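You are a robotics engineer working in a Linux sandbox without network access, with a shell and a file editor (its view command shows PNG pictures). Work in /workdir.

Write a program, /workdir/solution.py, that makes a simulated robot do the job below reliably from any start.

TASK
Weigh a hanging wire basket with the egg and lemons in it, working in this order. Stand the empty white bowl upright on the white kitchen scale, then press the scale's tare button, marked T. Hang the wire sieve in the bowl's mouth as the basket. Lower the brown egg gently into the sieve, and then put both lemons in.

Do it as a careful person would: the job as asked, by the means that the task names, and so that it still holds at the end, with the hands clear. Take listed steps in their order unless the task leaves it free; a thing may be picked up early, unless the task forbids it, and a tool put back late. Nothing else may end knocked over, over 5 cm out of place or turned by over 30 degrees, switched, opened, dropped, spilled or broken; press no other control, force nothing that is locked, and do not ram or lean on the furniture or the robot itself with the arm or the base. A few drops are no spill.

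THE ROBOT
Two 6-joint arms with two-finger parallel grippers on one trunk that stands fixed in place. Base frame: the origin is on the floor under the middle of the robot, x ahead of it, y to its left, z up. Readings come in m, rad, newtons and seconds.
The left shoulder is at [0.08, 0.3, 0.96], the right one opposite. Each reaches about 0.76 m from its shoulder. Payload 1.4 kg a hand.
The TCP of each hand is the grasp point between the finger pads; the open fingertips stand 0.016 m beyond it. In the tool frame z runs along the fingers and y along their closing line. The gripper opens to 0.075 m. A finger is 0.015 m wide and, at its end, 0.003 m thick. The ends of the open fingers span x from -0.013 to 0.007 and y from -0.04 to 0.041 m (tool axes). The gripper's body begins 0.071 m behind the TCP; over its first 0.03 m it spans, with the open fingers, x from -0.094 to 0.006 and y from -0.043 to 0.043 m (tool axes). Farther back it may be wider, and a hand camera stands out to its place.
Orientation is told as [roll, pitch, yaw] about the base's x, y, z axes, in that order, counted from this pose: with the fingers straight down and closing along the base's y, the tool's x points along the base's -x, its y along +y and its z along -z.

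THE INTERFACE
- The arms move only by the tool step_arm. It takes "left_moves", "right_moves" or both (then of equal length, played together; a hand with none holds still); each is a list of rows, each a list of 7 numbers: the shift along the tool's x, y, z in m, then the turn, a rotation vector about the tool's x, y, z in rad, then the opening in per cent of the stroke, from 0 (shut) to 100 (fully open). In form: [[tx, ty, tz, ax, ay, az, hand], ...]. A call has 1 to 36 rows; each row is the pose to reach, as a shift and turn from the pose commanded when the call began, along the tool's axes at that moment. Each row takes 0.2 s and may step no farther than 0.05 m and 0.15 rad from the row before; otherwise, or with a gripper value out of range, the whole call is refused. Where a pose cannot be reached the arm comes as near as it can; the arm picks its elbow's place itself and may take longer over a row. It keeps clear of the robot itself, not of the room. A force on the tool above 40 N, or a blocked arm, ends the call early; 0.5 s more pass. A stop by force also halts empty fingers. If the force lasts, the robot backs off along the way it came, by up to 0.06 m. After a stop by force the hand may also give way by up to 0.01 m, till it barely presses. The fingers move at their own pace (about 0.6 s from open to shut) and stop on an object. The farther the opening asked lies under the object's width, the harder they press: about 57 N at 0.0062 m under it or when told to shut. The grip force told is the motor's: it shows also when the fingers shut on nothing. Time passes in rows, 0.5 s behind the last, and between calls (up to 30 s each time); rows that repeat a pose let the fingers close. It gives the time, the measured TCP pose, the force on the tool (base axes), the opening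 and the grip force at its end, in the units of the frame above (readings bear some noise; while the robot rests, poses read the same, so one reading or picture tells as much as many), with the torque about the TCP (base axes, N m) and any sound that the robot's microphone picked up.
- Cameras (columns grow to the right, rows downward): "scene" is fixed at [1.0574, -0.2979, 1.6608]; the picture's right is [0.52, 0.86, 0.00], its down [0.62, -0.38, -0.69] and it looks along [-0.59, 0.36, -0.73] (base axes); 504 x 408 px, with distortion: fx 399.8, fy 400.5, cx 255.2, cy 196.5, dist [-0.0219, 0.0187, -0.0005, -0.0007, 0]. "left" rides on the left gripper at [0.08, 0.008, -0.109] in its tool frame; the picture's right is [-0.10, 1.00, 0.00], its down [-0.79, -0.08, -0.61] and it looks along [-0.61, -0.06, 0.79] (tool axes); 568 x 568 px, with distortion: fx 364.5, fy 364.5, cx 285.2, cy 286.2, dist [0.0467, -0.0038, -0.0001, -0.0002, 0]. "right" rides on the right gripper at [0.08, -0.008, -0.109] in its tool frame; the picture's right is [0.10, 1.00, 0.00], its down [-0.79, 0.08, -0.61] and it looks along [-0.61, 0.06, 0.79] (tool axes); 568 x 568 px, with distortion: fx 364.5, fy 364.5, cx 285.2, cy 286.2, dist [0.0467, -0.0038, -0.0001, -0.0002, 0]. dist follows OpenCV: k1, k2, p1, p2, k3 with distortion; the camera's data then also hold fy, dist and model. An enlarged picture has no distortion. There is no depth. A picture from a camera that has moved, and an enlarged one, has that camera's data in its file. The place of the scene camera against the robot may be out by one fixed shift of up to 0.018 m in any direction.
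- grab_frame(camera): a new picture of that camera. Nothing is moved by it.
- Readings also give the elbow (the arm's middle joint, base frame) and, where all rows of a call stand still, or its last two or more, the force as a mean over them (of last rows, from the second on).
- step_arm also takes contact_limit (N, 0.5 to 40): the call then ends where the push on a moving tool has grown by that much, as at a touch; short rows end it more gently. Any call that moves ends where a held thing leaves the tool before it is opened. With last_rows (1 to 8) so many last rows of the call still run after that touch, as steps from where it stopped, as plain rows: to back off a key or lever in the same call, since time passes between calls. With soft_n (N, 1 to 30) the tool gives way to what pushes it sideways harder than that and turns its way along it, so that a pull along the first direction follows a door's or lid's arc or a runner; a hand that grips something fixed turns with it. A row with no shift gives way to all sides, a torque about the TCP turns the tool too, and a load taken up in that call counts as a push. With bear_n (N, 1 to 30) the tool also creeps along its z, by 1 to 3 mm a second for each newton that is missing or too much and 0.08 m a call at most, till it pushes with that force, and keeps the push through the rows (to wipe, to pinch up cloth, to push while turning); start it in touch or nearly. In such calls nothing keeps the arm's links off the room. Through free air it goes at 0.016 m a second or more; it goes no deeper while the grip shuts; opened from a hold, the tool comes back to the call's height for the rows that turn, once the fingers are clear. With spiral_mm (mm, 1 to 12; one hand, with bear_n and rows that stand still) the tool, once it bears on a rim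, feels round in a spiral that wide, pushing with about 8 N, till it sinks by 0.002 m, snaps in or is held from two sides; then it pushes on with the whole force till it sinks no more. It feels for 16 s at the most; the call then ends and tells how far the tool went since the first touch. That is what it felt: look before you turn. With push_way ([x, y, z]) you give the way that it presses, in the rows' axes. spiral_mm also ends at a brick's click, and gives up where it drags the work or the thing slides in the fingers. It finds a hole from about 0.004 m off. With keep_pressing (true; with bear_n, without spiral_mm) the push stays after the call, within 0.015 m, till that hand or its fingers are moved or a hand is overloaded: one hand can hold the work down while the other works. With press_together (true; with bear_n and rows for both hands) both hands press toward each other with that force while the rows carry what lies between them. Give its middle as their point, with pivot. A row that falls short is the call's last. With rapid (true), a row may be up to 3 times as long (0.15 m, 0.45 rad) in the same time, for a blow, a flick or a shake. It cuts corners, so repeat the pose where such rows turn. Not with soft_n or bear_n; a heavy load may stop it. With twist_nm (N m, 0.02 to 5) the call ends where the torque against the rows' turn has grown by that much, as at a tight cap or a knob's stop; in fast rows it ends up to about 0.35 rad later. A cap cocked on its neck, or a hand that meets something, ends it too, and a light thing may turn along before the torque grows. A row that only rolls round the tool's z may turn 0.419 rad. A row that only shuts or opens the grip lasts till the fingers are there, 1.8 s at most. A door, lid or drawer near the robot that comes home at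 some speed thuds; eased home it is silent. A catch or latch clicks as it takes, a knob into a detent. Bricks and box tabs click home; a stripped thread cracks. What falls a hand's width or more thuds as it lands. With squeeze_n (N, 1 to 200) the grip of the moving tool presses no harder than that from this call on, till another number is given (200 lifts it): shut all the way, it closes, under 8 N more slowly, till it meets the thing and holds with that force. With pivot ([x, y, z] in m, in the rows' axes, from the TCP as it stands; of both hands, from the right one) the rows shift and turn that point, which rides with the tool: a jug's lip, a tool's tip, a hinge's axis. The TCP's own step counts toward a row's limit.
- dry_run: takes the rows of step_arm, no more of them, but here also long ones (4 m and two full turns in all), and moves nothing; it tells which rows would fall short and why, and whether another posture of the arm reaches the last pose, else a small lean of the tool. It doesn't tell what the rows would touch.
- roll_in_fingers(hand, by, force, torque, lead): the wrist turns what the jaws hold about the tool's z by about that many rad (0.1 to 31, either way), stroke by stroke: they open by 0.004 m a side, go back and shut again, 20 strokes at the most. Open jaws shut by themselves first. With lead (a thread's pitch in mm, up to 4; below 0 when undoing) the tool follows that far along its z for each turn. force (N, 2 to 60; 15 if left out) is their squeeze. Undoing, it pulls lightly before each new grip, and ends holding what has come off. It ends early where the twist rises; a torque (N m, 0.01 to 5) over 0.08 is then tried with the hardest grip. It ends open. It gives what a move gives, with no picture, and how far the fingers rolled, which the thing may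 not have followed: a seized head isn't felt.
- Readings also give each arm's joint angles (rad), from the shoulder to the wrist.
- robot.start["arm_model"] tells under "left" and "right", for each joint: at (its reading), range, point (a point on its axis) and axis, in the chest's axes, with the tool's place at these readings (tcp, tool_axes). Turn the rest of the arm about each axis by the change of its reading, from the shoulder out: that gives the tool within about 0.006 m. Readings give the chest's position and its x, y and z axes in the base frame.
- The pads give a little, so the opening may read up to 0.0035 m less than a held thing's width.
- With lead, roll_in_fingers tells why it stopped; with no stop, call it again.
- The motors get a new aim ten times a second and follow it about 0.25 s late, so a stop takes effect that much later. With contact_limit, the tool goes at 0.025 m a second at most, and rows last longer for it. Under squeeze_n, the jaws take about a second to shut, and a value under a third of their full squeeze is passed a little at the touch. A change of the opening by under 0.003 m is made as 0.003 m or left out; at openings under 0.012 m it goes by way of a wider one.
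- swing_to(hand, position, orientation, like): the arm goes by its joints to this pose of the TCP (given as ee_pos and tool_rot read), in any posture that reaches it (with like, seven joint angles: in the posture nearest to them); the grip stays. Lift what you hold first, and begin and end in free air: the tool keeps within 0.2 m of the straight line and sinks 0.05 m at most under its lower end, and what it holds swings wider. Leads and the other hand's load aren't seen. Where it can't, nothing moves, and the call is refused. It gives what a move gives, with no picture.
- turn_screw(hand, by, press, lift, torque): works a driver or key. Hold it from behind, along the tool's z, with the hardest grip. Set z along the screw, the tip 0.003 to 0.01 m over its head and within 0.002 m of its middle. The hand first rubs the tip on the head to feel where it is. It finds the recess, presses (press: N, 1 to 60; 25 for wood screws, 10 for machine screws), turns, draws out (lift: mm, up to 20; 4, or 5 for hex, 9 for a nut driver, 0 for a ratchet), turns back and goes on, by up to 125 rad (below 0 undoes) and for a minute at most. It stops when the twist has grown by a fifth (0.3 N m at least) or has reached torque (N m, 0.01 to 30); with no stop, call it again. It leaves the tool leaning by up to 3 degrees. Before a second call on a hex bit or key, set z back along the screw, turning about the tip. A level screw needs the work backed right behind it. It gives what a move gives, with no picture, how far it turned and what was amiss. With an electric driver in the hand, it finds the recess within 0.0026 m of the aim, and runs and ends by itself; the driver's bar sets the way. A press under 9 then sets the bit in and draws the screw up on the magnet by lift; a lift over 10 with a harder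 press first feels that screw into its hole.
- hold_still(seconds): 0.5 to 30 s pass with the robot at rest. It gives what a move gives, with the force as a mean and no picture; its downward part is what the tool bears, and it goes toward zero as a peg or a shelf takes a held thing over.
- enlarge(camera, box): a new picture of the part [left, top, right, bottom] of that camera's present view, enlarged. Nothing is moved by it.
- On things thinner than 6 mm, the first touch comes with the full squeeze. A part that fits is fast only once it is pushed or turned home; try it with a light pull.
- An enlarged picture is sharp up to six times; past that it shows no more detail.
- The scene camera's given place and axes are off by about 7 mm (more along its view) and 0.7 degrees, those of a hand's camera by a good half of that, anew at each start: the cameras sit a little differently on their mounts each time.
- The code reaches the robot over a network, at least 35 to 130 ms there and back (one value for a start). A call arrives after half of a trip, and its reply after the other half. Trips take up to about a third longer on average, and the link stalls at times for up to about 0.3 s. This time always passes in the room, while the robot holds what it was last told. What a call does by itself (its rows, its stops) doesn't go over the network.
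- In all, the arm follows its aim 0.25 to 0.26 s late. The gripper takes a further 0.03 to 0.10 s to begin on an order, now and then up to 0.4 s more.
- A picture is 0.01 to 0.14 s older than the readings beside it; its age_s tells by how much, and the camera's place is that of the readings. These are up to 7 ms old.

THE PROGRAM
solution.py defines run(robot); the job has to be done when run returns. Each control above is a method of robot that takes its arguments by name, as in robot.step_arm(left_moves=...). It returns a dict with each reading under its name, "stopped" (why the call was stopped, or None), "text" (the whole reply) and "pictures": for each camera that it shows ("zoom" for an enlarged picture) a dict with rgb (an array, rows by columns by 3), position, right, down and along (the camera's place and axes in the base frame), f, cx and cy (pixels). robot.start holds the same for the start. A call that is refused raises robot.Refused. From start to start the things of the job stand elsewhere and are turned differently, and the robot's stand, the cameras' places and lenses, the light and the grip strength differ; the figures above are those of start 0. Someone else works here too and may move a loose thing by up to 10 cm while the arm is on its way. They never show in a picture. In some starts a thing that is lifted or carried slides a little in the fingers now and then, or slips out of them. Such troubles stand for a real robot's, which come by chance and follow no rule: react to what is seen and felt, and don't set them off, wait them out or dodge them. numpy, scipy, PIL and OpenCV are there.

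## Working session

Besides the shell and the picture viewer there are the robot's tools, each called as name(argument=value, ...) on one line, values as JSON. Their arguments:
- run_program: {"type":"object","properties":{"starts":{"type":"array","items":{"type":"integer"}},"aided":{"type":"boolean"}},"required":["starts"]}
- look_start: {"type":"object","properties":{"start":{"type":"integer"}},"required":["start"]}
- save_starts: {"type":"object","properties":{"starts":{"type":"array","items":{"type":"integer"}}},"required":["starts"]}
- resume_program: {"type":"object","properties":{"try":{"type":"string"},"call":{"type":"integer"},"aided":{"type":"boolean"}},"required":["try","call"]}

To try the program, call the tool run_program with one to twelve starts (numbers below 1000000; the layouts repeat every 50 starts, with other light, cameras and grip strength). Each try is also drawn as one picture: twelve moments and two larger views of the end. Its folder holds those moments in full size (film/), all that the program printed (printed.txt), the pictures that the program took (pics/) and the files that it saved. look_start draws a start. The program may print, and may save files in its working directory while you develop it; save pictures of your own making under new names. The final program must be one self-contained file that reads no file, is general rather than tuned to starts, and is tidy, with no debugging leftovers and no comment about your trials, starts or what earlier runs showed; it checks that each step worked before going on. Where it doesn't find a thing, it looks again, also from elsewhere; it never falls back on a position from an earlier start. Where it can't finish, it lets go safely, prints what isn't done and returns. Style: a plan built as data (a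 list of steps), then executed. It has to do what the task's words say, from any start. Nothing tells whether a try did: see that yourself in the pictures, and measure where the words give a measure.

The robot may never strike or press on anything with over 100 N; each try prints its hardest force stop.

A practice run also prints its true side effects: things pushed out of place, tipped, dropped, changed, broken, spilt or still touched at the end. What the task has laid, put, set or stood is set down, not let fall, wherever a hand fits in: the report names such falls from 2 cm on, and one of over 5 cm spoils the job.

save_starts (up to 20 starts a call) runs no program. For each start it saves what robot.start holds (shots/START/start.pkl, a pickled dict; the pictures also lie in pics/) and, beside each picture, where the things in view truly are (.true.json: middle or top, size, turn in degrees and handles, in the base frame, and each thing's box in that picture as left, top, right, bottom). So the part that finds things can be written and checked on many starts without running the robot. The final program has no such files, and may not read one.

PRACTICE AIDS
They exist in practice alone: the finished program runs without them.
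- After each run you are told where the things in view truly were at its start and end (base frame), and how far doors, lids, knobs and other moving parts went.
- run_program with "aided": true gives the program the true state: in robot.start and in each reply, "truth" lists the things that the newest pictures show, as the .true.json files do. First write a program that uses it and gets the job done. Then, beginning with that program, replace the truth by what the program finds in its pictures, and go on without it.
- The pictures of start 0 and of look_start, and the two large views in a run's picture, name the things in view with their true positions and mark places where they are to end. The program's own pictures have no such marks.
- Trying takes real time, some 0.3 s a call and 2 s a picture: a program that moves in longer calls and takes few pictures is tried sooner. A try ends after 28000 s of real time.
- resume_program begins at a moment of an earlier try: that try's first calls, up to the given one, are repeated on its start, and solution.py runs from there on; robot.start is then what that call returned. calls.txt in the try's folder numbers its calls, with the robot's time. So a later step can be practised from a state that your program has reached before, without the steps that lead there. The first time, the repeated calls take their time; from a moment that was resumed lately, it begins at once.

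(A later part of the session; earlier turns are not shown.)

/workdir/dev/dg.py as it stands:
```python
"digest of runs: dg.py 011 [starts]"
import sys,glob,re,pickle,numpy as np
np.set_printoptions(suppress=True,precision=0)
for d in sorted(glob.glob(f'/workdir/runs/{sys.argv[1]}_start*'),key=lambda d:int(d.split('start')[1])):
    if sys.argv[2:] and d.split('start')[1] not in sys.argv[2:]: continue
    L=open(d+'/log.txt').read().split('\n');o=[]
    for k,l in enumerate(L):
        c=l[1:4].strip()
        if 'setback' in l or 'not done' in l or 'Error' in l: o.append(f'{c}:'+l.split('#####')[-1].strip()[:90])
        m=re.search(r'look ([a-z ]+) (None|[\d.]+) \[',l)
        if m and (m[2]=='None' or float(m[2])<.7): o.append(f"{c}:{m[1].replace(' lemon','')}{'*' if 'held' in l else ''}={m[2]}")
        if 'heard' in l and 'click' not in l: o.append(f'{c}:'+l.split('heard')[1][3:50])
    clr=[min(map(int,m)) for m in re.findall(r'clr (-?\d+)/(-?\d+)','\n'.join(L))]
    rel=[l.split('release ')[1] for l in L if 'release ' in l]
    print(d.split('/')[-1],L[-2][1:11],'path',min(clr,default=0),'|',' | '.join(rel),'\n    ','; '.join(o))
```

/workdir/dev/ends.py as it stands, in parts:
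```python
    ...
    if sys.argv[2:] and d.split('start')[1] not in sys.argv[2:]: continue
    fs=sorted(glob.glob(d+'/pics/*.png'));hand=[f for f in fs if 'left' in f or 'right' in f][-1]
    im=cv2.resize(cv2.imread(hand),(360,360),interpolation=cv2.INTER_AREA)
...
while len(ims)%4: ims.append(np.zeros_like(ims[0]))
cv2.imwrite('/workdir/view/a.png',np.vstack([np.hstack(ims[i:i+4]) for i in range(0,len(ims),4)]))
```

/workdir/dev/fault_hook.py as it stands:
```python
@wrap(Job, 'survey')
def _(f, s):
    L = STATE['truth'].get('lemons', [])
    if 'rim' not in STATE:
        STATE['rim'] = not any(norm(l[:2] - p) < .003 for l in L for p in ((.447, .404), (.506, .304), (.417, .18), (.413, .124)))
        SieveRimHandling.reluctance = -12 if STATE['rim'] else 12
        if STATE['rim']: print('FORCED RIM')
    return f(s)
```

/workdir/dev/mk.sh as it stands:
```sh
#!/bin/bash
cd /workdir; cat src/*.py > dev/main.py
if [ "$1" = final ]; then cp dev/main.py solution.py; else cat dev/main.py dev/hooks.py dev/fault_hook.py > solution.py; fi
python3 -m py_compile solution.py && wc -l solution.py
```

run_program(starts=[23,21,350,353,360,363,359,366], aided=true)

```text
start 23: the program ran to its end; ended at 451 s after 256 calls; force stops 0; side effects: none; picture: runs/025_start23/film.png
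truly, at the start (base frame, m): cereal bowl middle [0.58, 0.21, 0.934], turned -180.0 degrees; kitchen scale pan top [0.578, 0.01, 0.918], turned -90.0 degrees; kitchen scale tare button middle [0.474, -0.045, 0.919], slid to -0.0 (shut 0.0, open 0.002); sieve middle [0.6, -0.19, 0.946], turned -180.0 degrees; egg middle [0.42, -0.14, 0.92], turned -22.0 degrees; lemon middle [0.417, 0.18, 0.928]; lemon middle [0.447, 0.404, 0.929]; glass mixing bowl middle [0.5, -0.51, 0.959], turned -90.0 degrees; top baking unit drawer middle [0.584, -0.338, 0.771], slid to 0.0 (shut 0.0, open 0.475); second baking unit drawer middle [0.584, -0.338, 0.629], slid to 0.0 (shut 0.0, open 0.475); kitchen scale middle [0.56, 0.01, 0.909], turned -90.0 degrees; biscuit dough middle [0.7, 0.35, 0.912]; right baking cupboard door middle [0.386, 0.184, 0.506], turned to 0.0 degrees (shut 0.0, open 108.0); whisk middle [0.689, -0.502, 0.922], turned 62.0 degrees
truly, at the end (base frame, m): cereal bowl middle [0.575, 0.007, 0.952], turned 175.0 degrees; kitchen scale pan top [0.578, 0.01, 0.918], turned -90.0 degrees; kitchen scale tare button middle [0.474, -0.045, 0.919], slid to -0.0 (shut 0.0, open 0.002); sieve middle [0.51, -0.003, 1.009], turned -172.0 degrees; egg middle [0.597, 0.028, 0.982], turned -50.0 degrees; lemon middle [0.585, -0.023, 0.991]; lemon middle [0.552, 0.034, 1.0]; glass mixing bowl middle [0.5, -0.51, 0.959], turned -90.0 degrees; top baking unit drawer middle [0.584, -0.338, 0.771], slid to 0.0 (shut 0.0, open 0.475)
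truly, parts that move: kitchen scale tare button slides from 0 (shut) to 2 (open) mm: -0 at the start, -0 to 0.7 on the way, -0 at the end; top baking unit drawer slides from 0 (shut) to 475 (open) mm: 0 at the start, 0 to 0 on the way, 0 at the end; second baking unit drawer slides from 0 (shut) to 475 (open) mm: 0 at the start, 0 to 0 on the way, 0 at the end; right baking cupboard door turns from 0 (shut) to 108 (open) degrees: 0 at the start, 0 to 0 on the way, 0 at the end
bring the empty hands above the things
find the things
stand the bowl on the scale
press the tare button
hang the sieve in the bowl
lower the egg into the sieve
put the first lemon in
put the second lemon in
draw back and look the result over
all done

start 21: the program ran to its end; ended at 459 s after 251 calls; force stops 0; side effects: none; picture: runs/025_start21/film.png
truly, at the start (base frame, m): cereal bowl middle [0.58, 0.16, 0.934], turned -180.0 degrees; kitchen scale pan top [0.578, -0.04, 0.918], turned -90.0 degrees; kitchen scale tare button middle [0.474, -0.095, 0.919], slid to -0.0 (shut 0.0, open 0.002); sieve middle [0.6, -0.24, 0.946], turned -180.0 degrees; egg middle [0.42, -0.19, 0.92], turned -22.0 degrees; lemon middle [0.413, 0.124, 0.928]; lemon middle [0.506, 0.304, 0.929]; top baking unit drawer middle [0.584, -0.388, 0.771], slid to 0.0 (shut 0.0, open 0.475); glass mixing bowl middle [0.5, -0.56, 0.959], turned -90.0 degrees; kitchen scale middle [0.56, -0.04, 0.909], turned -90.0 degrees; second baking unit drawer middle [0.584, -0.388, 0.629], slid to 0.0 (shut 0.0, open 0.475); biscuit dough middle [0.7, 0.3, 0.912]; right baking cupboard door middle [0.386, 0.134, 0.506], turned to 0.0 degrees (shut 0.0, open 108.0)
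truly, at the end (base frame, m): cereal bowl middle [0.588, -0.046, 0.952], turned 137.0 degrees; kitchen scale tare button middle [0.474, -0.095, 0.919], slid to -0.0 (shut 0.0, open 0.002); sieve middle [0.524, -0.058, 1.009], turned -170.0 degrees; egg middle [0.611, -0.033, 0.982], turned -73.0 degrees; lemon middle [0.595, -0.002, 1.014]; lemon middle [0.599, -0.079, 0.993]; glass mixing bowl middle [0.5, -0.56, 0.959], turned -90.0 degrees; top baking unit drawer middle [0.584, -0.388, 0.771], slid to 0.0 (shut 0.0, open 0.475)
truly, parts that move: kitchen scale tare button slides from 0 (shut) to 2 (open) mm: -0 at the start, -0 to 0.1 on the way, -0 at the end; top baking unit drawer slides from 0 (shut) to 475 (open) mm: 0 at the start, 0 to 0 on the way, 0 at the end; second baking unit drawer slides from 0 (shut) to 475 (open) mm: 0 at the start, 0 to 0 on the way, 0 at the end; right baking cupboard door turns from 0 (shut) to 108 (open) degrees: 0 at the start, 0 to 0 on the way, 0 at the end
bring the empty hands above the things
find the things
stand the bowl on the scale
setback: the left arm stopped: stopped in row 10 (left hand): the held thing left the tool; the commanded pose is now the measured one
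bring the empty hands above the things
find the things
press the tare button
hang the sieve in the bowl
lower the egg into the sieve
put the first lemon in
put the second lemon in
draw back and look the result over
all done

start 350: the program ran to its end; ended at 424 s after 230 calls; force stops 0; side effects: none; picture: runs/025_start350/film.png
truly, at the start (base frame, m): cereal bowl middle [0.58, 0.21, 0.934], turned -180.0 degrees; kitchen scale pan top [0.578, 0.01, 0.918], turned -90.0 degrees; kitchen scale tare button middle [0.474, -0.045, 0.919], slid to -0.0 (shut 0.0, open 0.002); sieve middle [0.6, -0.19, 0.946], turned -180.0 degrees; egg middle [0.42, -0.14, 0.92], turned -22.0 degrees; lemon middle [0.449, 0.17, 0.928]; lemon middle [0.506, 0.342, 0.929]; glass mixing bowl middle [0.5, -0.51, 0.959], turned -90.0 degrees; top baking unit drawer middle [0.584, -0.338, 0.771], slid to 0.0 (shut 0.0, open 0.475); second baking unit drawer middle [0.584, -0.338, 0.629], slid to 0.0 (shut 0.0, open 0.475); kitchen scale middle [0.56, 0.01, 0.909], turned -90.0 degrees; biscuit dough middle [0.7, 0.35, 0.912]; right baking cupboard door middle [0.386, 0.184, 0.506], turned to 0.0 degrees (shut 0.0, open 108.0); whisk middle [0.689, -0.502, 0.922], turned 62.0 degrees
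truly, at the end (base frame, m): cereal bowl middle [0.577, 0.006, 0.952], turned 170.0 degrees; kitchen scale tare button middle [0.474, -0.045, 0.919], slid to -0.0 (shut 0.0, open 0.002); sieve middle [0.512, -0.001, 1.009], turned -174.0 degrees; egg middle [0.603, 0.025, 0.982], turned -72.0 degrees; lemon middle [0.582, -0.023, 0.991]; lemon middle [0.559, 0.037, 1.001]; glass mixing bowl middle [0.5, -0.51, 0.959], turned -90.0 degrees; top baking unit drawer middle [0.584, -0.338, 0.771], slid to 0.0 (shut 0.0, open 0.475); whisk middle [0.689, -0.502, 0.922], turned 62.0 degrees
truly, parts that move: kitchen scale tare button slides from 0 (shut) to 2 (open) mm: -0 at the start, -0 to 1.5 on the way, -0 at the end; top baking unit drawer slides from 0 (shut) to 475 (open) mm: 0 at the start, 0 to 0 on the way, 0 at the end; second baking unit drawer slides from 0 (shut) to 475 (open) mm: 0 at the start, 0 to 0 on the way, 0 at the end; right baking cupboard door turns from 0 (shut) to 108 (open) degrees: 0 at the start, 0 to 0 on the way, 0 at the end
bring the empty hands above the things
find the things
stand the bowl on the scale
press the tare button
hang the sieve in the bowl
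lower the egg into the sieve
put the first lemon in
put the second lemon in
draw back and look the result over
all done

start 353: the program ran to its end; ended at 475 s after 266 calls; force stops 0; side effects: none; picture: runs/025_start353/film.png
truly, at the start (base frame, m): cereal bowl middle [0.63, 0.21, 0.934], turned -180.0 degrees; kitchen scale pan top [0.628, 0.01, 0.918], turned -90.0 degrees; kitchen scale tare button middle [0.524, -0.045, 0.919], slid to -0.0 (shut 0.0, open 0.002); sieve middle [0.65, -0.19, 0.946], turned -180.0 degrees; egg middle [0.47, -0.14, 0.92], turned -22.0 degrees; lemon middle [0.437, 0.035, 0.928]; lemon middle [0.505, 0.245, 0.929]; glass mixing bowl middle [0.55, -0.51, 0.959], turned -90.0 degrees; top baking unit drawer middle [0.634, -0.338, 0.771], slid to 0.0 (shut 0.0, open 0.475); right baking cupboard door middle [0.436, 0.184, 0.506], turned to 0.0 degrees (shut 0.0, open 108.0); second baking unit drawer middle [0.634, -0.338, 0.629], slid to 0.0 (shut 0.0, open 0.475); kitchen scale middle [0.61, 0.01, 0.909], turned -90.0 degrees; biscuit dough middle [0.75, 0.35, 0.912]
truly, at the end (base frame, m): cereal bowl middle [0.616, 0.009, 0.952], turned 158.0 degrees; kitchen scale pan top [0.628, 0.01, 0.918], turned -90.0 degrees; kitchen scale tare button middle [0.524, -0.045, 0.919], slid to -0.0 (shut 0.0, open 0.002); sieve middle [0.554, -0.013, 1.01], turned -161.0 degrees; egg middle [0.65, 0.003, 0.982], turned 3.0 degrees; lemon middle [0.613, 0.042, 0.991]; lemon middle [0.606, -0.022, 0.991]; glass mixing bowl middle [0.55, -0.51, 0.959], turned -90.0 degrees
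truly, parts that move: kitchen scale tare button slides from 0 (shut) to 2 (open) mm: -0 at the start, -0 to 1.4 on the way, -0 at the end; top baking unit drawer slides from 0 (shut) to 475 (open) mm: 0 at the start, 0 to 0 on the way, 0 at the end; right baking cupboard door turns from 0 (shut) to 108 (open) degrees: 0 at the start, 0 to 0 on the way, 0 at the end; second baking unit drawer slides from 0 (shut) to 475 (open) mm: 0 at the start, 0 to 0 on the way, 0 at the end
bring the empty hands above the things
find the things
stand the bowl on the scale
setback: the bowl has moved
bring the empty hands above the things
stand the bowl on the scale
press the tare button
hang the sieve in the bowl
lower the egg into the sieve
put the first lemon in
put the second lemon in
draw back and look the result over
all done

start 360: the program ran to its end; ended at 413 s after 234 calls; force stops 0; side effects: none; picture: runs/025_start360/film.png
truly, at the start (base frame, m): cereal bowl middle [0.53, 0.16, 0.934], turned -180.0 degrees; kitchen scale pan top [0.528, -0.04, 0.918], turned -90.0 degrees; kitchen scale tare button middle [0.424, -0.095, 0.919], slid to -0.0 (shut 0.0, open 0.002); sieve middle [0.55, -0.24, 0.946], turned -180.0 degrees; egg middle [0.37, -0.19, 0.92], turned -22.0 degrees; lemon middle [0.346, 0.21, 0.928]; lemon middle [0.432, 0.319, 0.929]; glass mixing bowl middle [0.45, -0.56, 0.959], turned -90.0 degrees; biscuit dough middle [0.65, 0.3, 0.912]; top baking unit drawer middle [0.534, -0.388, 0.771], slid to 0.0 (shut 0.0, open 0.475); kitchen scale middle [0.51, -0.04, 0.909], turned -90.0 degrees; whisk middle [0.639, -0.552, 0.922], turned 62.0 degrees
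truly, at the end (base frame, m): cereal bowl middle [0.531, -0.047, 0.952], turned 157.0 degrees; kitchen scale tare button middle [0.424, -0.095, 0.919], slid to -0.0 (shut 0.0, open 0.002); sieve middle [0.465, -0.051, 1.009], turned -176.0 degrees; egg middle [0.55, -0.022, 0.982], turned -49.0 degrees; lemon middle [0.51, -0.027, 1.009]; lemon middle [0.537, -0.074, 0.99]; glass mixing bowl middle [0.45, -0.56, 0.959], turned -90.0 degrees; top baking unit drawer middle [0.534, -0.388, 0.771], slid to 0.0 (shut 0.0, open 0.475); biscuit dough middle [0.65, 0.3, 0.912]; whisk middle [0.639, -0.552, 0.922], turned 62.0 degrees
truly, parts that move: kitchen scale tare button slides from 0 (shut) to 2 (open) mm: -0 at the start, -0 to 0.8 on the way, -0 at the end; top baking unit drawer slides from 0 (shut) to 475 (open) mm: 0 at the start, 0 to 0 on the way, 0 at the end; right baking cupboard door turns from 0 (shut) to 108 (open) degrees: 0 at the start, 0 to 0 on the way, 0 at the end
find the things
stand the bowl on the scale
press the tare button
hang the sieve in the bowl
lower the egg into the sieve
put the first lemon in
put the second lemon in
draw back and look the result over
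all done

start 363: the program ran to its end; ended at 429 s after 247 calls; force stops 0; side effects: none; picture: runs/025_start363/film.png
truly, at the start (base frame, m): cereal bowl middle [0.53, 0.11, 0.934], turned -180.0 degrees; kitchen scale pan top [0.528, -0.09, 0.918], turned -90.0 degrees; kitchen scale tare button middle [0.424, -0.145, 0.919], slid to -0.0 (shut 0.0, open 0.002); sieve middle [0.55, -0.29, 0.946], turned -180.0 degrees; egg middle [0.37, -0.24, 0.92], turned -22.0 degrees; lemon middle [0.39, 0.166, 0.928]; lemon middle [0.389, 0.287, 0.929]; glass mixing bowl middle [0.45, -0.61, 0.959], turned -90.0 degrees; biscuit dough middle [0.65, 0.25, 0.912]; top baking unit drawer middle [0.534, -0.438, 0.771], slid to 0.0 (shut 0.0, open 0.475); whisk middle [0.639, -0.602, 0.922], turned 62.0 degrees
truly, at the end (base frame, m): cereal bowl middle [0.531, -0.094, 0.952], turned 179.0 degrees; kitchen scale pan top [0.528, -0.09, 0.918], turned -90.0 degrees; kitchen scale tare button middle [0.424, -0.145, 0.919], slid to -0.0 (shut 0.0, open 0.002); sieve middle [0.466, -0.097, 1.01], turned -178.0 degrees; egg middle [0.55, -0.068, 0.983], turned -35.0 degrees; lemon middle [0.506, -0.073, 1.0]; lemon middle [0.538, -0.124, 0.99]; glass mixing bowl middle [0.45, -0.61, 0.959], turned -90.0 degrees; top baking unit drawer middle [0.534, -0.438, 0.771], slid to 0.0 (shut 0.0, open 0.475); kitchen scale middle [0.51, -0.09, 0.909], turned -90.0 degrees; biscuit dough middle [0.65, 0.25, 0.912]
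truly, parts that move: kitchen scale tare button slides from 0 (shut) to 2 (open) mm: -0 at the start, -0 to 1 on the way, -0 at the end; top baking unit drawer slides from 0 (shut) to 475 (open) mm: 0 at the start, 0 to 0 on the way, 0 at the end
find the things
stand the bowl on the scale
setback: the bowl has moved
bring the empty hands above the things
stand the bowl on the scale
press the tare button
hang the sieve in the bowl
lower the egg into the sieve
put the first lemon in
put the second lemon in
draw back and look the result over
all done

start 359: the program ran to its end; ended at 421 s after 242 calls; force stops 0; side effects: none; picture: runs/025_start359/film.png
truly, at the start (base frame, m): cereal bowl middle [0.63, 0.11, 0.934], turned -180.0 degrees; kitchen scale pan top [0.628, -0.09, 0.918], turned -90.0 degrees; kitchen scale tare button middle [0.524, -0.145, 0.919], slid to -0.0 (shut 0.0, open 0.002); sieve middle [0.65, -0.29, 0.946], turned -180.0 degrees; egg middle [0.47, -0.24, 0.92], turned -22.0 degrees; lemon middle [0.442, -0.061, 0.928]; lemon middle [0.467, 0.293, 0.929]; kitchen scale middle [0.61, -0.09, 0.909], turned -90.0 degrees; top baking unit drawer middle [0.634, -0.438, 0.771], slid to 0.0 (shut 0.0, open 0.475); glass mixing bowl middle [0.55, -0.61, 0.959], turned -90.0 degrees; second baking unit drawer middle [0.634, -0.438, 0.629], slid to 0.0 (shut 0.0, open 0.475); biscuit dough middle [0.75, 0.25, 0.912]
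truly, at the end (base frame, m): cereal bowl middle [0.615, -0.091, 0.952], turned -166.0 degrees; kitchen scale tare button middle [0.524, -0.145, 0.919], slid to -0.0 (shut 0.0, open 0.002); sieve middle [0.553, -0.114, 1.011], turned -160.0 degrees; egg middle [0.635, -0.073, 0.981], turned -70.0 degrees; lemon middle [0.62, -0.121, 0.99]; lemon middle [0.579, -0.079, 1.001]; glass mixing bowl middle [0.55, -0.61, 0.959], turned -90.0 degrees
truly, parts that move: kitchen scale tare button slides from 0 (shut) to 2 (open) mm: -0 at the start, -0 to 1.8 on the way, -0 at the end; top baking unit drawer slides from 0 (shut) to 475 (open) mm: 0 at the start, 0 to 0 on the way, 0 at the end; second baking unit drawer slides from 0 (shut) to 475 (open) mm: 0 at the start, 0 to 0 on the way, 0 at the end; right baking cupboard door turns from 0 (shut) to 108 (open) degrees: 0 at the start, 0 to 0 on the way, 0 at the end
bring the empty hands above the things
find the things
stand the bowl on the scale
press the tare button
hang the sieve in the bowl
lower the egg into the sieve
put the first lemon in
put the second lemon in
draw back and look the result over
all done

start 366: the program ran to its end; ended at 428 s after 235 calls; force stops 0; side effects: none; picture: runs/025_start366/film.png
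truly, at the start (base frame, m): cereal bowl middle [0.602, 0.235, 0.934], turned 90.0 degrees; kitchen scale pan top [0.628, 0.01, 0.918], turned -90.0 degrees; kitchen scale tare button middle [0.524, -0.045, 0.919], slid to -0.0 (shut 0.0, open 0.002); sieve middle [0.65, -0.19, 0.946], turned -180.0 degrees; egg middle [0.47, -0.14, 0.92], turned -22.0 degrees; lemon middle [0.425, 0.058, 0.928]; lemon middle [0.463, 0.296, 0.929]; glass mixing bowl middle [0.55, -0.51, 0.959], turned -90.0 degrees; top baking unit drawer middle [0.634, -0.338, 0.771], slid to 0.0 (shut 0.0, open 0.475); second baking unit drawer middle [0.634, -0.338, 0.629], slid to 0.0 (shut 0.0, open 0.475); right baking cupboard door middle [0.436, 0.184, 0.506], turned to 0.0 degrees (shut 0.0, open 108.0); kitchen scale middle [0.61, 0.01, 0.909], turned -90.0 degrees; biscuit dough middle [0.75, 0.35, 0.912]
truly, at the end (base frame, m): cereal bowl middle [0.616, 0.005, 0.952], turned 47.0 degrees; kitchen scale tare button middle [0.524, -0.045, 0.919], slid to -0.0 (shut 0.0, open 0.002); sieve middle [0.552, -0.009, 1.008], turned -168.0 degrees; egg middle [0.65, 0.009, 0.983], turned -48.0 degrees; lemon middle [0.591, -0.024, 0.998]; lemon middle [0.605, 0.035, 0.991]; glass mixing bowl middle [0.55, -0.51, 0.959], turned -90.0 degrees
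truly, parts that move: kitchen scale tare button slides from 0 (shut) to 2 (open) mm: -0 at the start, -0 to 1.2 on the way, -0 at the end; top baking unit drawer slides from 0 (shut) to 475 (open) mm: 0 at the start, 0 to 0 on the way, 0 at the end; second baking unit drawer slides from 0 (shut) to 475 (open) mm: 0 at the start, 0 to 0 on the way, 0 at the end; right baking cupboard door turns from 0 (shut) to 108 (open) degrees: 0 at the start, 0 to 0 on the way, 0 at the end
bring the empty hands above the things
find the things
stand the bowl on the scale
press the tare button
hang the sieve in the bowl
lower the egg into the sieve
put the first lemon in
put the second lemon in
draw back and look the result over
all done
```

```bash
cd /workdir && python3 dev/dg.py 025; for s in 23 350 353; do echo "== $s"; grep -h "plan grasp sieve" runs/025_start$s/log.txt | cut -c1-130; done; echo "== 21"; awk '/stand the bowl/{f=1} /press the tare/{f=0} f' runs/025_start21/log.txt | cut -c1-230
```

```text
025_start21 250 458.2] path 10 | sie d1,-2 c59 | egg d4,-10 c7 | fir d3,-28 c5 | sec d15,-34 c8 
     58:setback: the left arm stopped: stopped in row 10 (left hand): the held thing left the tool; 66:bowl=0.47; 162:egg*=None; 195:first*=0.65; 200:first*=None
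025_start23 255 450.2] path 12 | bow d4,0 c31 | sie d3,-3 c18 | egg d8,-6 c6 | fir d4,-19 c7 | sec d14,-31 c10 
     178:egg*=None; 240:egg=0.27; 253:egg=0.53
025_start350 229 424.0] path 7 | bow d3,0 c31 | sie d1,-2 c64 | egg d12,-4 c2 | fir d2,-19 c6 | sec d1,-30 c8 
     154:egg*=None; 186:first*=None
025_start353 265 474.6] path -6 | bow d1,-0 c21 | sie d8,2 c62 | egg d5,-7 c3 | fir d19,-28 c5 | sec d13,-38 c5 
     45:setback: the bowl has moved; 179:egg*=None; 252:second*=None
025_start359 241 420.8] path 24 | bow d3,-0 c35 | sie d4,-5 c66 | egg d6,-5 c5 | fir d12,-19 c5 | sec d19,-42 c7 
     138:egg=None; 159:egg*=None
025_start360 233 412.2] path -2 | bow d3,-0 c30 | sie d1,-1 c65 | egg d3,-3 c6 | fir d4,-22 c7 | sec d12,-27 c6 
     133:egg=None; 215:second*=0.69
025_start363 246 429.1] path 17 | bow d1,-0 c32 | sie d4,-1 c26 | egg d2,-6 c4 | fir d13,-30 c9 | sec d15,-33 c9 
     38:setback: the bowl has moved
025_start366 234 428.0] path 1 | bow d4,-0 c27 | sie d2,-1 c65 | egg d10,-8 c4 | fir d14,-30 c8 | sec d51,-44 c6 
     156:egg*=None; 181:first*=0.69; 216:second*=0.56; 221:second*=None; 232:first=0.69
== 23
[110 173.9] plan grasp sieve SieveHan left 1169.5 [-19.2 109.4 -35.5  -2.3  -1. ] tilt 69
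[110 173.9] plan grasp sieve SieveRim left 5426.1 [161.6 110.  -73.8  22.8  -4.4  -2.2] tilt 70
[110 173.9] plan grasp sieve SieveHan right 5.1 [-14.4  75.8  12.8  -0.1  -6.8] tilt 49
[110 173.9] plan grasp sieve SieveRim right 20.5 [-185.3   80.9   35.7    0.1   -0.1  -10.6] tilt 55
[114 188.3] plan grasp sieve SieveHan right 5.2 [-14.5  75.5  12.9  -0.1  -6.8] tilt 49
== 350
[ 97 155.9] plan grasp sieve SieveHan left 2495.7 [-19.1 110.   26.9   0.6 -13.3] tilt 69
[ 97 155.9] plan grasp sieve SieveRim left 5758.0 [161.4 110.  -71.7  -7.8  -0.6  -8.3] tilt 71
[ 97 155.9] plan grasp sieve SieveHan right 5.2 [-14.5  75.9  12.2  -0.1  -7. ] tilt 50
[ 97 155.9] plan grasp sieve SieveRim right 20.4 [-240.3   68.8   35.9   19.4   -0.1  -20.3] tilt 49
[101 171.1] plan grasp sieve SieveHan right 5.2 [-14.5  75.9  12.5  -0.1  -7.1] tilt 50
== 353
[115 188.2] plan grasp sieve SieveHan left 7038.0 [-18.9 105.6 -57.9   1.7 -35. ] tilt 67
[115 188.2] plan grasp sieve SieveRim left 11801.2 [176.3 110.  -67.1  19.6   1.2 -13.6] tilt 71
[115 188.2] plan grasp sieve SieveHan right 6.9 [-14.6  75.3  35.1  -0.1  -6.2] tilt 49
[115 188.2] plan grasp sieve SieveRim right 22.5 [-236.7   92.5   23.6   35.2    0.2  -14.1] tilt 60
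[119 202.6] plan grasp sieve SieveHan right 6.9 [-14.6  75.3  34.9  -0.2  -6.3] tilt 49
== 21
[ 38  74.0] ##### stand the bowl on the scale
[ 39  77.8]   travel right to [ 284.8 -381.8 1093.4] tilt 37 off [-4.6 -1.3  1.4] 0.9 clr 54/99 F [2.2 2.  0.8] w 74.9 g 0.0
[ 40  77.8] plan grasp bowl BowlHand left 9.1 [240.7  67.3 -18.5 -60.8  -0.9   0.2   0.3] tilt 41
[ 40  77.8] plan grasp bowl BowlHand right 14.3 [-145.2  102.1   36.6  -57.7   -0.7   -0.    -0.1] tilt 59
[ 41  83.7]   fingers left 44 F [ 0.3  0.4 -0.9] w 44.2 g 0.0 moved [ 0.1 -0.3 -0.1]
[ 42  86.5]   travel left to [ 491.4  177.5 1077.4] tilt 41 off [-0.4  0.6  0.9] 0.3 clr 58/99 F [-5.4  3.7 -5.5] w 44.2 g 0.1
[ 43  86.5] look bowl 1.0 [l43:0.60/1.00/1.1] at [583.1 154.2 900.2] yaw -0 tilt 0.0 err [ 3.1 -5.8  0.2]
[ 43  86.5] plan grasp bowl BowlHand left 9.1 [241.   66.6 -20.  -55.5  -0.8   0.   -0. ] tilt 40
[ 44  91.5]   slide left by [ 21.    8.1 -99.5] 1deg -> off [ 0.8 -1.2  5.4] 0.8 F [-0.1 -1.8  2. ] w 44.2 g 0.1
[ 45  92.3]   slide left by [-0.8  1.2 -5.4] 1deg -> off [-1.2  0.1 -0.9] 0.4 F [-2.2 -0.1  1.4] w 44.2 g 0.0
[ 47  92.3] look bowl 0.91 [s47:0.90/0.81/0.7 l46:0.53/0.88/1.4 l46:0.53/0.91/1.4] at [582.7 153.5 900.2] yaw -0 tilt 0.0 err [ 2.7 -6.5  0.2]
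[ 48  94.1]   slide left by [ 11.7   7.4 -18.6] 0deg -> off [-1.1 -0.4  3.1] 0.1 F [-0.3 -0.4  2.4] w 44.2 g 0.2
[ 49  95.1]   slide left by [  7.8   4.4 -12.3] 0deg -> off [ 0.6  0.7 -0.7] 0.1 F [-4.2  0.1  1.6] w 44.2 g 0.2
[ 51  95.1] look bowl 0.97 [s51:0.83/0.74/0.6 l50:0.50/0.97/0.8] at [582.7 153.3 900.2] yaw 0 tilt 0.0 err [ 2.7 -6.7  0.2]
[ 52  98.3]   fingers left 0 F [-3.9  1.3 -0.5] w 10.6 g 60.0 moved [-1.1 -0.8 -2.5]
[ 53  99.7]   slide left by [ 0.  0. 30.] 0deg -> off [-13.5   4.7 -22.4] 4.8 F [-5.6  1.7 -4.8] w 10.6 g 60.4
[ 54 100.9]   slide left by [13.5 -4.7 22.4] 5deg -> off [-3.   0.4 -8.8] 2.3 F [ 3.3 -2.1 -2.1] w 10.6 g 60.3
[ 57 100.9] look bowl 1.0 [s56:0.72/0.65/1.2 s56:0.72/0.65/1.1 l55:0.50/1.00/1.2 s57:0.67/0.47/4.2 s57:0.68/0.46/2.6 s57:0.68/0.54/4.1 s57:0.77/0.67/3.1 s57:0.75/0.49/2.2 s57:0.72/0.60/1.3 s57:0.73/0.66/1.3 s57:0.72/0.65/1.2 s57:0
[ 57 100.9] slid bow [-1.  -1.3 -0.4]
[ 57 100.9] plan delivery bowl 4.6 tilt 38 rel [ 7.5  2.8 18.1]
[ 58 110.5]    !! stopped in row 10 (left hand): the held thing left the tool; the commanded pose is now the measured one [('stopped in row 10 (left hand)', 'the held thing left the tool; the commanded pose is now the measured one
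[ 58 110.5] ##### setback: the left arm stopped: stopped in row 10 (left hand): the held thing left the tool; the commanded pose is now the measured one
[ 58 110.5] ##### bring the empty hands above the things
[ 59 112.3]   fingers left 20 F [-3.3  2.3 -1.2] w 19.8 g 0.1 moved [-0.5  1.   1.3]
[ 60 114.0]   slide left by [-27.6   0.8  28.9] 0deg -> off [ 3.8 -1.8 -8. ] 0.5 F [-1.   0.8 -1.4] w 19.8 g 0.1
[ 61 115.1]   slide left by [-17.4   9.8  29.6] 0deg -> off [-0.1 -1.  -1.3] 0.5 F [ 8.4 -4.8  4. ] w 19.8 g 0.0
[ 62 117.1]   fingers left 75 F [ 0.1  0.9 -0.7] w 74.9 g 0.0 moved [-0.2  0.4  0.1]
[ 62 117.1] ##### find the things
[ 63 120.9]   travel left to [ 284.8  381.8 1093.4] tilt 37 off [-2.3 -0.5  2.7] 1.3 clr 90/99 F [ 2.6 -1.3  4.5] w 74.9 g 0.0
[ 66 120.9] look bowl 0.47 [s65:0.62/0.46/0.3 s65:1.00/0.47/1.4 s66:0.75/0.53/0.3 s66:1.00/0.27/1.6 s66:0.97/0.36/0.8 s66:0.93/0.38/1.4 s66:0.98/0.32/1.1 s66:0.88/0.15/1.5 s66:0.70/0.48/0.4 s66:0.95/0.33/0.8 s66:0.65/0.44/1.4 s66:
[ 67 126.1]   travel right to [ 568.3 -209.4 1085.2] tilt 31 off [-0.6 -0.4  0.5] 0.4 clr 55/99 F [-9.1 -3.6 -7.1] w 74.9 g 0.1
[ 69 126.1] look bowl 0.78 [s69:1.00/0.78/0.4 s69:1.00/0.53/1.7] at [587.6 -55.8 916.3] yaw 0 tilt 0.7 err [ 0.6 -9.8 -1.7]
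[ 69 126.1] find bowl [] at [587.6 -55.8 916.3] yaw 0 tilt 0.7 err [ 0.6 -9.8 -1.7]
[ 71 135.7]   travel right to [ 528.1 -128.8 1084.7] tilt 28 off [ 1.  -1.6 -5. ] 0.9 clr 73/99 F [6.5 2.3 4.1] w 74.9 g 0.1
[ 72 135.7] look bowl 1.0 [r72:0.92/1.00/1.8] at [589.7 -51.2 919.6] yaw -0 tilt 0.3 err [ 2.7 -5.2  1.6]
[ 73 143.4]   travel right to [ 496.   -59.2 1086.2] tilt 29 off [-2.1  1.5  0.8] 0.7 clr 80/99 F [-4.2 -1.3 -4.1] w 74.9 g 0.0
[ 74 143.4] look bowl 1.0 [r74:0.97/0.98/0.8] at [589.8 -51.  919.8] yaw -0 tilt 0.4 err [ 2.8 -5.   1.8]
```

```bash
cd /workdir && awk '/press the tare/{f=1} /lower the egg/{f=0} f' runs/025_start23/log.txt | cut -c1-210
```

```text
[ 84 140.0] ##### press the tare button
[ 85 144.0]   travel left to [ 284.8  381.8 1093.4] tilt 37 off [-2.4 -0.6 -3.2] 1.3 clr 94/99 F [ 2.3 -0.7  3.5] w 74.9 g 0.2
[ 87 148.6]   travel right to [ 441.8  -61.8 1000.2] tilt 27 off [-1.1 -2.3  2.5] 0.2 clr 35/99 F [-0.7  0.1  1.2] w 74.9 g 0.0
[ 88 153.6]   fingers right 0 F [0.7 0.5 1. ] w 0.0 g 9.6 moved [ 1.8  1.  -1.1]
[ 89 153.6] look scale 1.0 [r89:0.81/0.98/0.6] at [556.1  11.7 899.8] yaw 0 tilt 0.2 err [-3.9  1.7 -0.2]
[ 90 155.2]   slide right by [ 18.5  13.7 -25.6] 0deg -> off [-2.5 -0.9  0.8] 0.4 F [-7.1 -6.  -2.4] w 0.0 g 9.9
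[ 92 155.2] look scale 0.98 [s92:0.76/0.76/1.0 r91:0.81/0.98/0.7] at [556.2  11.9 899.8] yaw 0 tilt 0.2 err [-3.8  1.9 -0.2]
[ 93 157.0]   slide right by [  9.9   6.2 -18.9] 0deg -> off [-0.   0.2  0.3] 0.2 F [-4.1 -3.8 -1.7] w 0.0 g 10.1
[ 95 157.0] look scale 0.99 [s95:0.75/0.73/1.0 r94:0.80/0.99/0.5] at [556.4  12.  899.8] yaw 0 tilt 0.2 err [-3.6  2.  -0.2]
[ 96 158.5]   slide right by [  0.1  -0.5 -14.7] 0deg -> off [ 1.3  1.1 -1.4] 0.2 F [3.2 1.7 2.2] w 0.0 g 10.3
[ 97 159.3]   slide right by [-1.3 -1.1  1.4] 0deg -> off [ 0.4  0.7 -2.2] 0.1 F [2.9 1.8 1.1] w 0.0 g 9.9
[ 98 160.2]   slide right by [-0.4 -0.7  2.2] 0deg -> off [ 0.7  0.2 -2. ] 0.1 F [ 1.3  0.4 -0.3] w 0.0 g 10.5
[ 99 161.0]   slide right by [-0.7 -0.2  2. ] 0deg -> off [ 0.2  0.4 -1.9] 0.1 F [ 2.6  0.5 -1.5] w 0.0 g 10.2
[100 162.0]   slide right by [  0.   0. -10.] 0deg -> off [-0.7 -0.2  5.1] 0.2 F [5.3 3.7 2.8] w 0.0 g 9.8
[101 162.8]    !! None [('heard', 'click')]
[101 162.8]   slide right by [ 0.  0. -5.] 0deg -> off [-0.   0.1  4.7] 0.3 F [7.8 4.1 4.2] w 0.0 g 9.8
[102 164.3]   slide right by [ 0.5 -0.3 27.1] 0deg -> off [ 0.5 -0.8 -6. ] 0.2 F [ 1.9  1.  -0.7] w 0.0 g 10.0
[103 165.1]   slide right by [-0.5  0.8  6. ] 0deg -> off [ 0.  -0.   2.3] 0.3 F [-7.4 -4.2 -3.6] w 0.0 g 9.9
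[104 167.1]   slide right by [-19.2 -12.2  44.5] 0deg -> off [ 0.3  0.8 -8.9] 1.3 F [6.8 4.4 2.3] w 0.0 g 9.6
[105 169.1]   fingers right 75 F [4.4 3.9 2.1] w 74.9 g 0.1 moved [0.4 0.  3.8]
[106 169.1] digits 1
[107 170.5]   slide right by [-4.2 -2.7 61.5] 0deg -> off [-1.5 -1.1  4.8] 0.9 F [-8.2 -6.2 -8. ] w 74.9 g 0.0
[107 170.5] ##### hang the sieve in the bowl
[108 173.9]   travel right to [ 284.8 -381.8 1093.4] tilt 37 off [0.9 5.4 2.8] 0.8 clr 63/99 F [ 0.7 -0.6  0.7] w 74.9 g 0.0
[110 173.9] look sieve 0.96 [s110:1.00/0.96/1.1] at [ 667.9 -182.4  899.9] yaw 0 tilt 6.0 err [0.2 6.4 1.6]
[110 173.9] plan grasp sieve SieveHan left 1169.5 [-19.2 109.4 -35.5  -2.3  -1. ] tilt 69
[110 173.9] plan grasp sieve SieveRim left 5426.1 [161.6 110.  -73.8  22.8  -4.4  -2.2] tilt 70
[110 173.9] plan grasp sieve SieveHan right 5.1 [-14.4  75.8  12.8  -0.1  -6.8] tilt 49
[110 173.9] plan grasp sieve SieveRim right 20.5 [-185.3   80.9   35.7    0.1   -0.1  -10.6] tilt 55
[111 183.6]   fingers right 52 F [-0.3  0.9 -0.1] w 52.0 g 0.1 moved [-0.2 -0.2 -0.2]
[112 188.3]   travel right to [ 464.9 -185.3 1003.3] tilt 49 off [ 0.1 -6.6  2.4] 0.7 clr 41/99 F [ 1.  -0.8  3. ] w 52.0 g 0.0
[114 188.3] look sieve 0.96 [s114:1.00/0.96/0.9 r113:0.71/0.89/1.2 r113:0.71/0.91/1.1] at [ 668.9 -182.5  899.5] yaw 1 tilt 6.2 err [0.9 5.8 1.1]
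[114 188.3] plan grasp sieve SieveHan right 5.2 [-14.5  75.5  12.9  -0.1  -6.8] tilt 49
[115 191.5]   slide right by [-0.7  3.9 -4.9] 1deg -> off [ 0.4  0.2 -2.1] 0.1 F [-1.7 -2.2 -0.1] w 52.0 g 0.0
[116 192.9]   slide right by [ 26.1   0.5 -20.7] 0deg -> off [-3.9  1.3 -2.9] 0.9 F [-3.4  0.2 -0.7] w 52.0 g 0.0
[117 193.7]   slide right by [ 3.9 -1.3  2.9] 1deg -> off [ 0.9  0.1 -0.5] 0.0 F [-6.1 -0.9 -2.1] w 52.0 g 0.0
[119 193.7] look sieve 0.96 [s119:0.83/0.96/1.2 r118:0.64/0.90/1.2] at [ 669.  -182.8  899.4] yaw 1 tilt 6.3 err [1.  5.4 0.9]
[120 195.5]   slide right by [ 16.7  -1.2 -15.4] 0deg -> off [ 0.1 -1.1  0.9] 0.3 F [-2.9  0.6 -0.2] w 52.0 g 0.0
[121 196.5]   slide right by [ 9.   1.3 -8.7] 0deg -> off [-0.6  0.9 -2.5] 0.1 F [-5.2 -1.9 -1.4] w 52.0 g 0.0
[122 197.3]   slide right by [ 0.6 -0.9  2.5] 0deg -> off [1.2 0.7 0.6] 0.4 F [-3.2 -1.  -2. ] w 52.0 g 0.0
[123 198.2]   slide right by [-1.2 -0.7 -0.6] 0deg -> off [1.3 0.5 0.5] 0.3 F [-3.6 -1.4 -2.2] w 52.0 g 0.1
[124 199.0]   slide right by [-1.3 -0.5 -0.5] 0deg -> off [1.3 0.5 0.7] 0.3 F [-0.5  0.8  0.2] w 52.0 g 0.0
[126 199.0] look sieve 0.97 [s126:0.67/0.97/1.1 r125:0.57/0.87/1.2 r125:0.58/0.83/0.8] at [ 669.4 -182.8  899.3] yaw 1 tilt 6.3 err [1.4 5.4 0.7]
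[127 201.9]   fingers right 0 F [0.4 0.3 0.8] w 25.5 g 50.9 moved [ 0.3 -0.1 -0.4]
[128 203.3]   slide right by [ 0.  0. 30.] 0deg -> off [ -6.8  -2.2 -18. ] 3.5 F [-0.8  0.8 -3.7] w 25.5 g 51.5
[129 204.5]   slide right by [ 6.8  2.2 18. ] 4deg -> off [-4.6 -1.9 -3.7] 1.4 F [ 4.1  2.  -2.2] w 25.5 g 51.7
[132 204.5] look sieve 0.87 [s131:0.74/0.15/0.4 s131:0.69/0.25/1.5 r130:0.40/0.25/0.8 r130:0.44/0.22/2.5 s132:0.71/0.00/9.3 s132:0.75/0.12/7.0 s132:0.79/0.00/6.7 s132:0.78/0.09/4.2 s132:0.74/0.11/2.7 s132:0.77/
[132 204.5] slid sie [ 1.6 -0.9 -0.4]
[132 204.5] plan delivery sieve 0.1 tilt 51 rel [-0. -0. 36.]
[133 214.8]   travel right to [ 430.1   -4.3 1138.4] tilt 51 off [-4.2 -3.5  9.7] 2.9 clr 86/12 F [-5.1 -8.5 -9.8] w 25.2 g 50.7
[136 214.8] look sieve 0.95 [s135:0.63/0.30/0.5 s135:0.75/0.16/1.8 r134:0.26/0.73/0.6 r134:0.26/0.69/0.7 s136:0.63/0.00/6.2 s136:0.63/0.00/0.0 s136:0.63/0.11/5.0 s136:0.67/0.27/4.4 s136:0.67/0.21/3.1 s136:0.74/
[136 214.8] look bowl 1.0 [r134:0.70/1.00/0.9] at [571.4   9.5 919. ] yaw -7 tilt 0.3 err [-2.6  2.5  1. ]
[136 214.8] plan delivery sieve 0.1 tilt 68 rel [-0.2 -0.  36. ]
[137 218.8]   slide right by [  4.5  -5.9 -11.1] 14deg -> off [ 2.7  1.1 -7.1] 1.2 F [5.3 5.  3.8] w 25.2 g 50.5
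[138 219.7]   slide right by [-2.7 -1.1  7.1] 1deg -> off [-1.1 -0.4  0. ] 0.3 F [4.1 4.5 2.5] w 25.2 g 50.7
[139 222.1]   slide right by [  1.1   0.4 -77. ] 0deg -> off [1.9 1.2 5. ] 0.7 F [1.4 3.  0.8] w 25.2 g 50.5
[141 222.1] look sieve 0.97 [s141:0.61/0.97/1.0 r140:0.50/0.86/0.9 r140:0.50/0.82/0.7 r140:0.51/0.84/1.3 r140:0.51/0.86/1.3] at [570.   10.  991.6] yaw 8 tilt 0.2 err [0.3 3.1 0.2] held [ 14.9  -1.1 156.1] [  -
[142 224.4]   slide right by [  1.3  -1.3 -35.6] 0deg -> off [1.5 0.3 5.3] 0.5 F [-1.8 -0.1  0.8] w 25.2 g 50.1
[143 225.2]   slide right by [-1.5 -0.3 -5.3] 0deg -> off [1.1 2.3 1.5] 0.8 F [0.3 1.6 2. ] w 25.2 g 50.2
[144 226.3]   slide right by [ -4.3  -1.9 -11.6] 2deg -> off [4.  0.5 8.6] 1.8 F [-3.  -3.2 -1.1] w 25.2 g 50.8
[145 228.7]   fingers right 50 F [-0.4 -1.3  1.3] w 50.2 g 0.1 moved [-0.2  0.4 -0.3]
[146 230.8]   slide right by [-55.2  -8.8  21.9] 0deg -> off [ 1.7  3.3 -2.1] 0.2 F [2.1 0.4 1.1] w 50.2 g 0.1
[147 232.0]   slide right by [ 0.   0.  61.3] 0deg -> off [-0.8 -3.6 -6.7] 1.1 F [ 0.8 -1.9 -4.6] w 50.2 g 0.0
[148 233.6]   fingers right 75 F [ 0.3 -0.9 -2. ] w 74.9 g 0.1 moved [-0.4 -0.5  2. ]
[149 242.3]   travel right to [ 510.   -68.6 1114.9] tilt 35 off [-1.3  0.1  7.8] 1.5 clr 47/99 F [-3.5 -0.9 -3.8] w 74.9 g 0.1
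[151 242.3] look sieve 0.98 [s151:1.00/0.86/0.1 s151:1.00/0.84/0.1 r150:0.63/0.98/0.3 r150:0.63/1.00/1.7] at [573.2  10.4 955.9] yaw 9 tilt 1.3 err [ 0.6  2.2 -0.7]
[151 242.3] release sie d3,-3 c18
```

```bash
cd /workdir && grep -n "stopped in row" runs/025_start21/log.txt | head -1 | cut -c150-600; ls runs/025_start21/film; python3 - <<'EOF'
import glob,cv2,numpy as np
d='/workdir/runs/025_start21/'
fs=sorted(glob.glob(d+'pics/*.png'));fs=[f for f in fs if 56<=int(f.split('/')[-1][:3])<=80][:8]
fs+=[f for f in sorted(glob.glob(d+'film/*.png')) if 85<int(f.split('_')[-1][:-5])<150][:4]
ims=[]
for f in fs:
    im=cv2.imread(f); h,w=im.shape[:2]; s=360/max(h,w); im=cv2.resize(im,(int(w*s),int(h*s)),interpolation=cv2.INTER_AREA)
    c=np.zeros((360,360,3),np.uint8); c[:im.shape[0],:im.shape[1]]=im
    cv2.putText(c,f.split('/')[-1][:-4],(4,16),0,.55,(0,255,255),2); ims.append(c)
while len(ims)%4: ims.append(np.zeros_like(ims[0]))
cv2.imwrite('/workdir/view/a.png',np.vstack([np.hstack(ims[i:i+4]) for i in range(0,len(ims),4)]))
EOF
echo 'SieveRimHandling.reluctance = -12' > dev/fault_hook.py && dev/mk.sh
```

```text
ft hand)', 'the held thing left the tool; the commanded pose is now the measured one')]
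00_0s.png
01_18s.png
02_45s.png
03_63s.png
04_84s.png
05_117s.png
06_157s.png
07_204s.png
08_249s.png
09_316s.png
10_406s.png
11_459s.png
1909 solution.py
```

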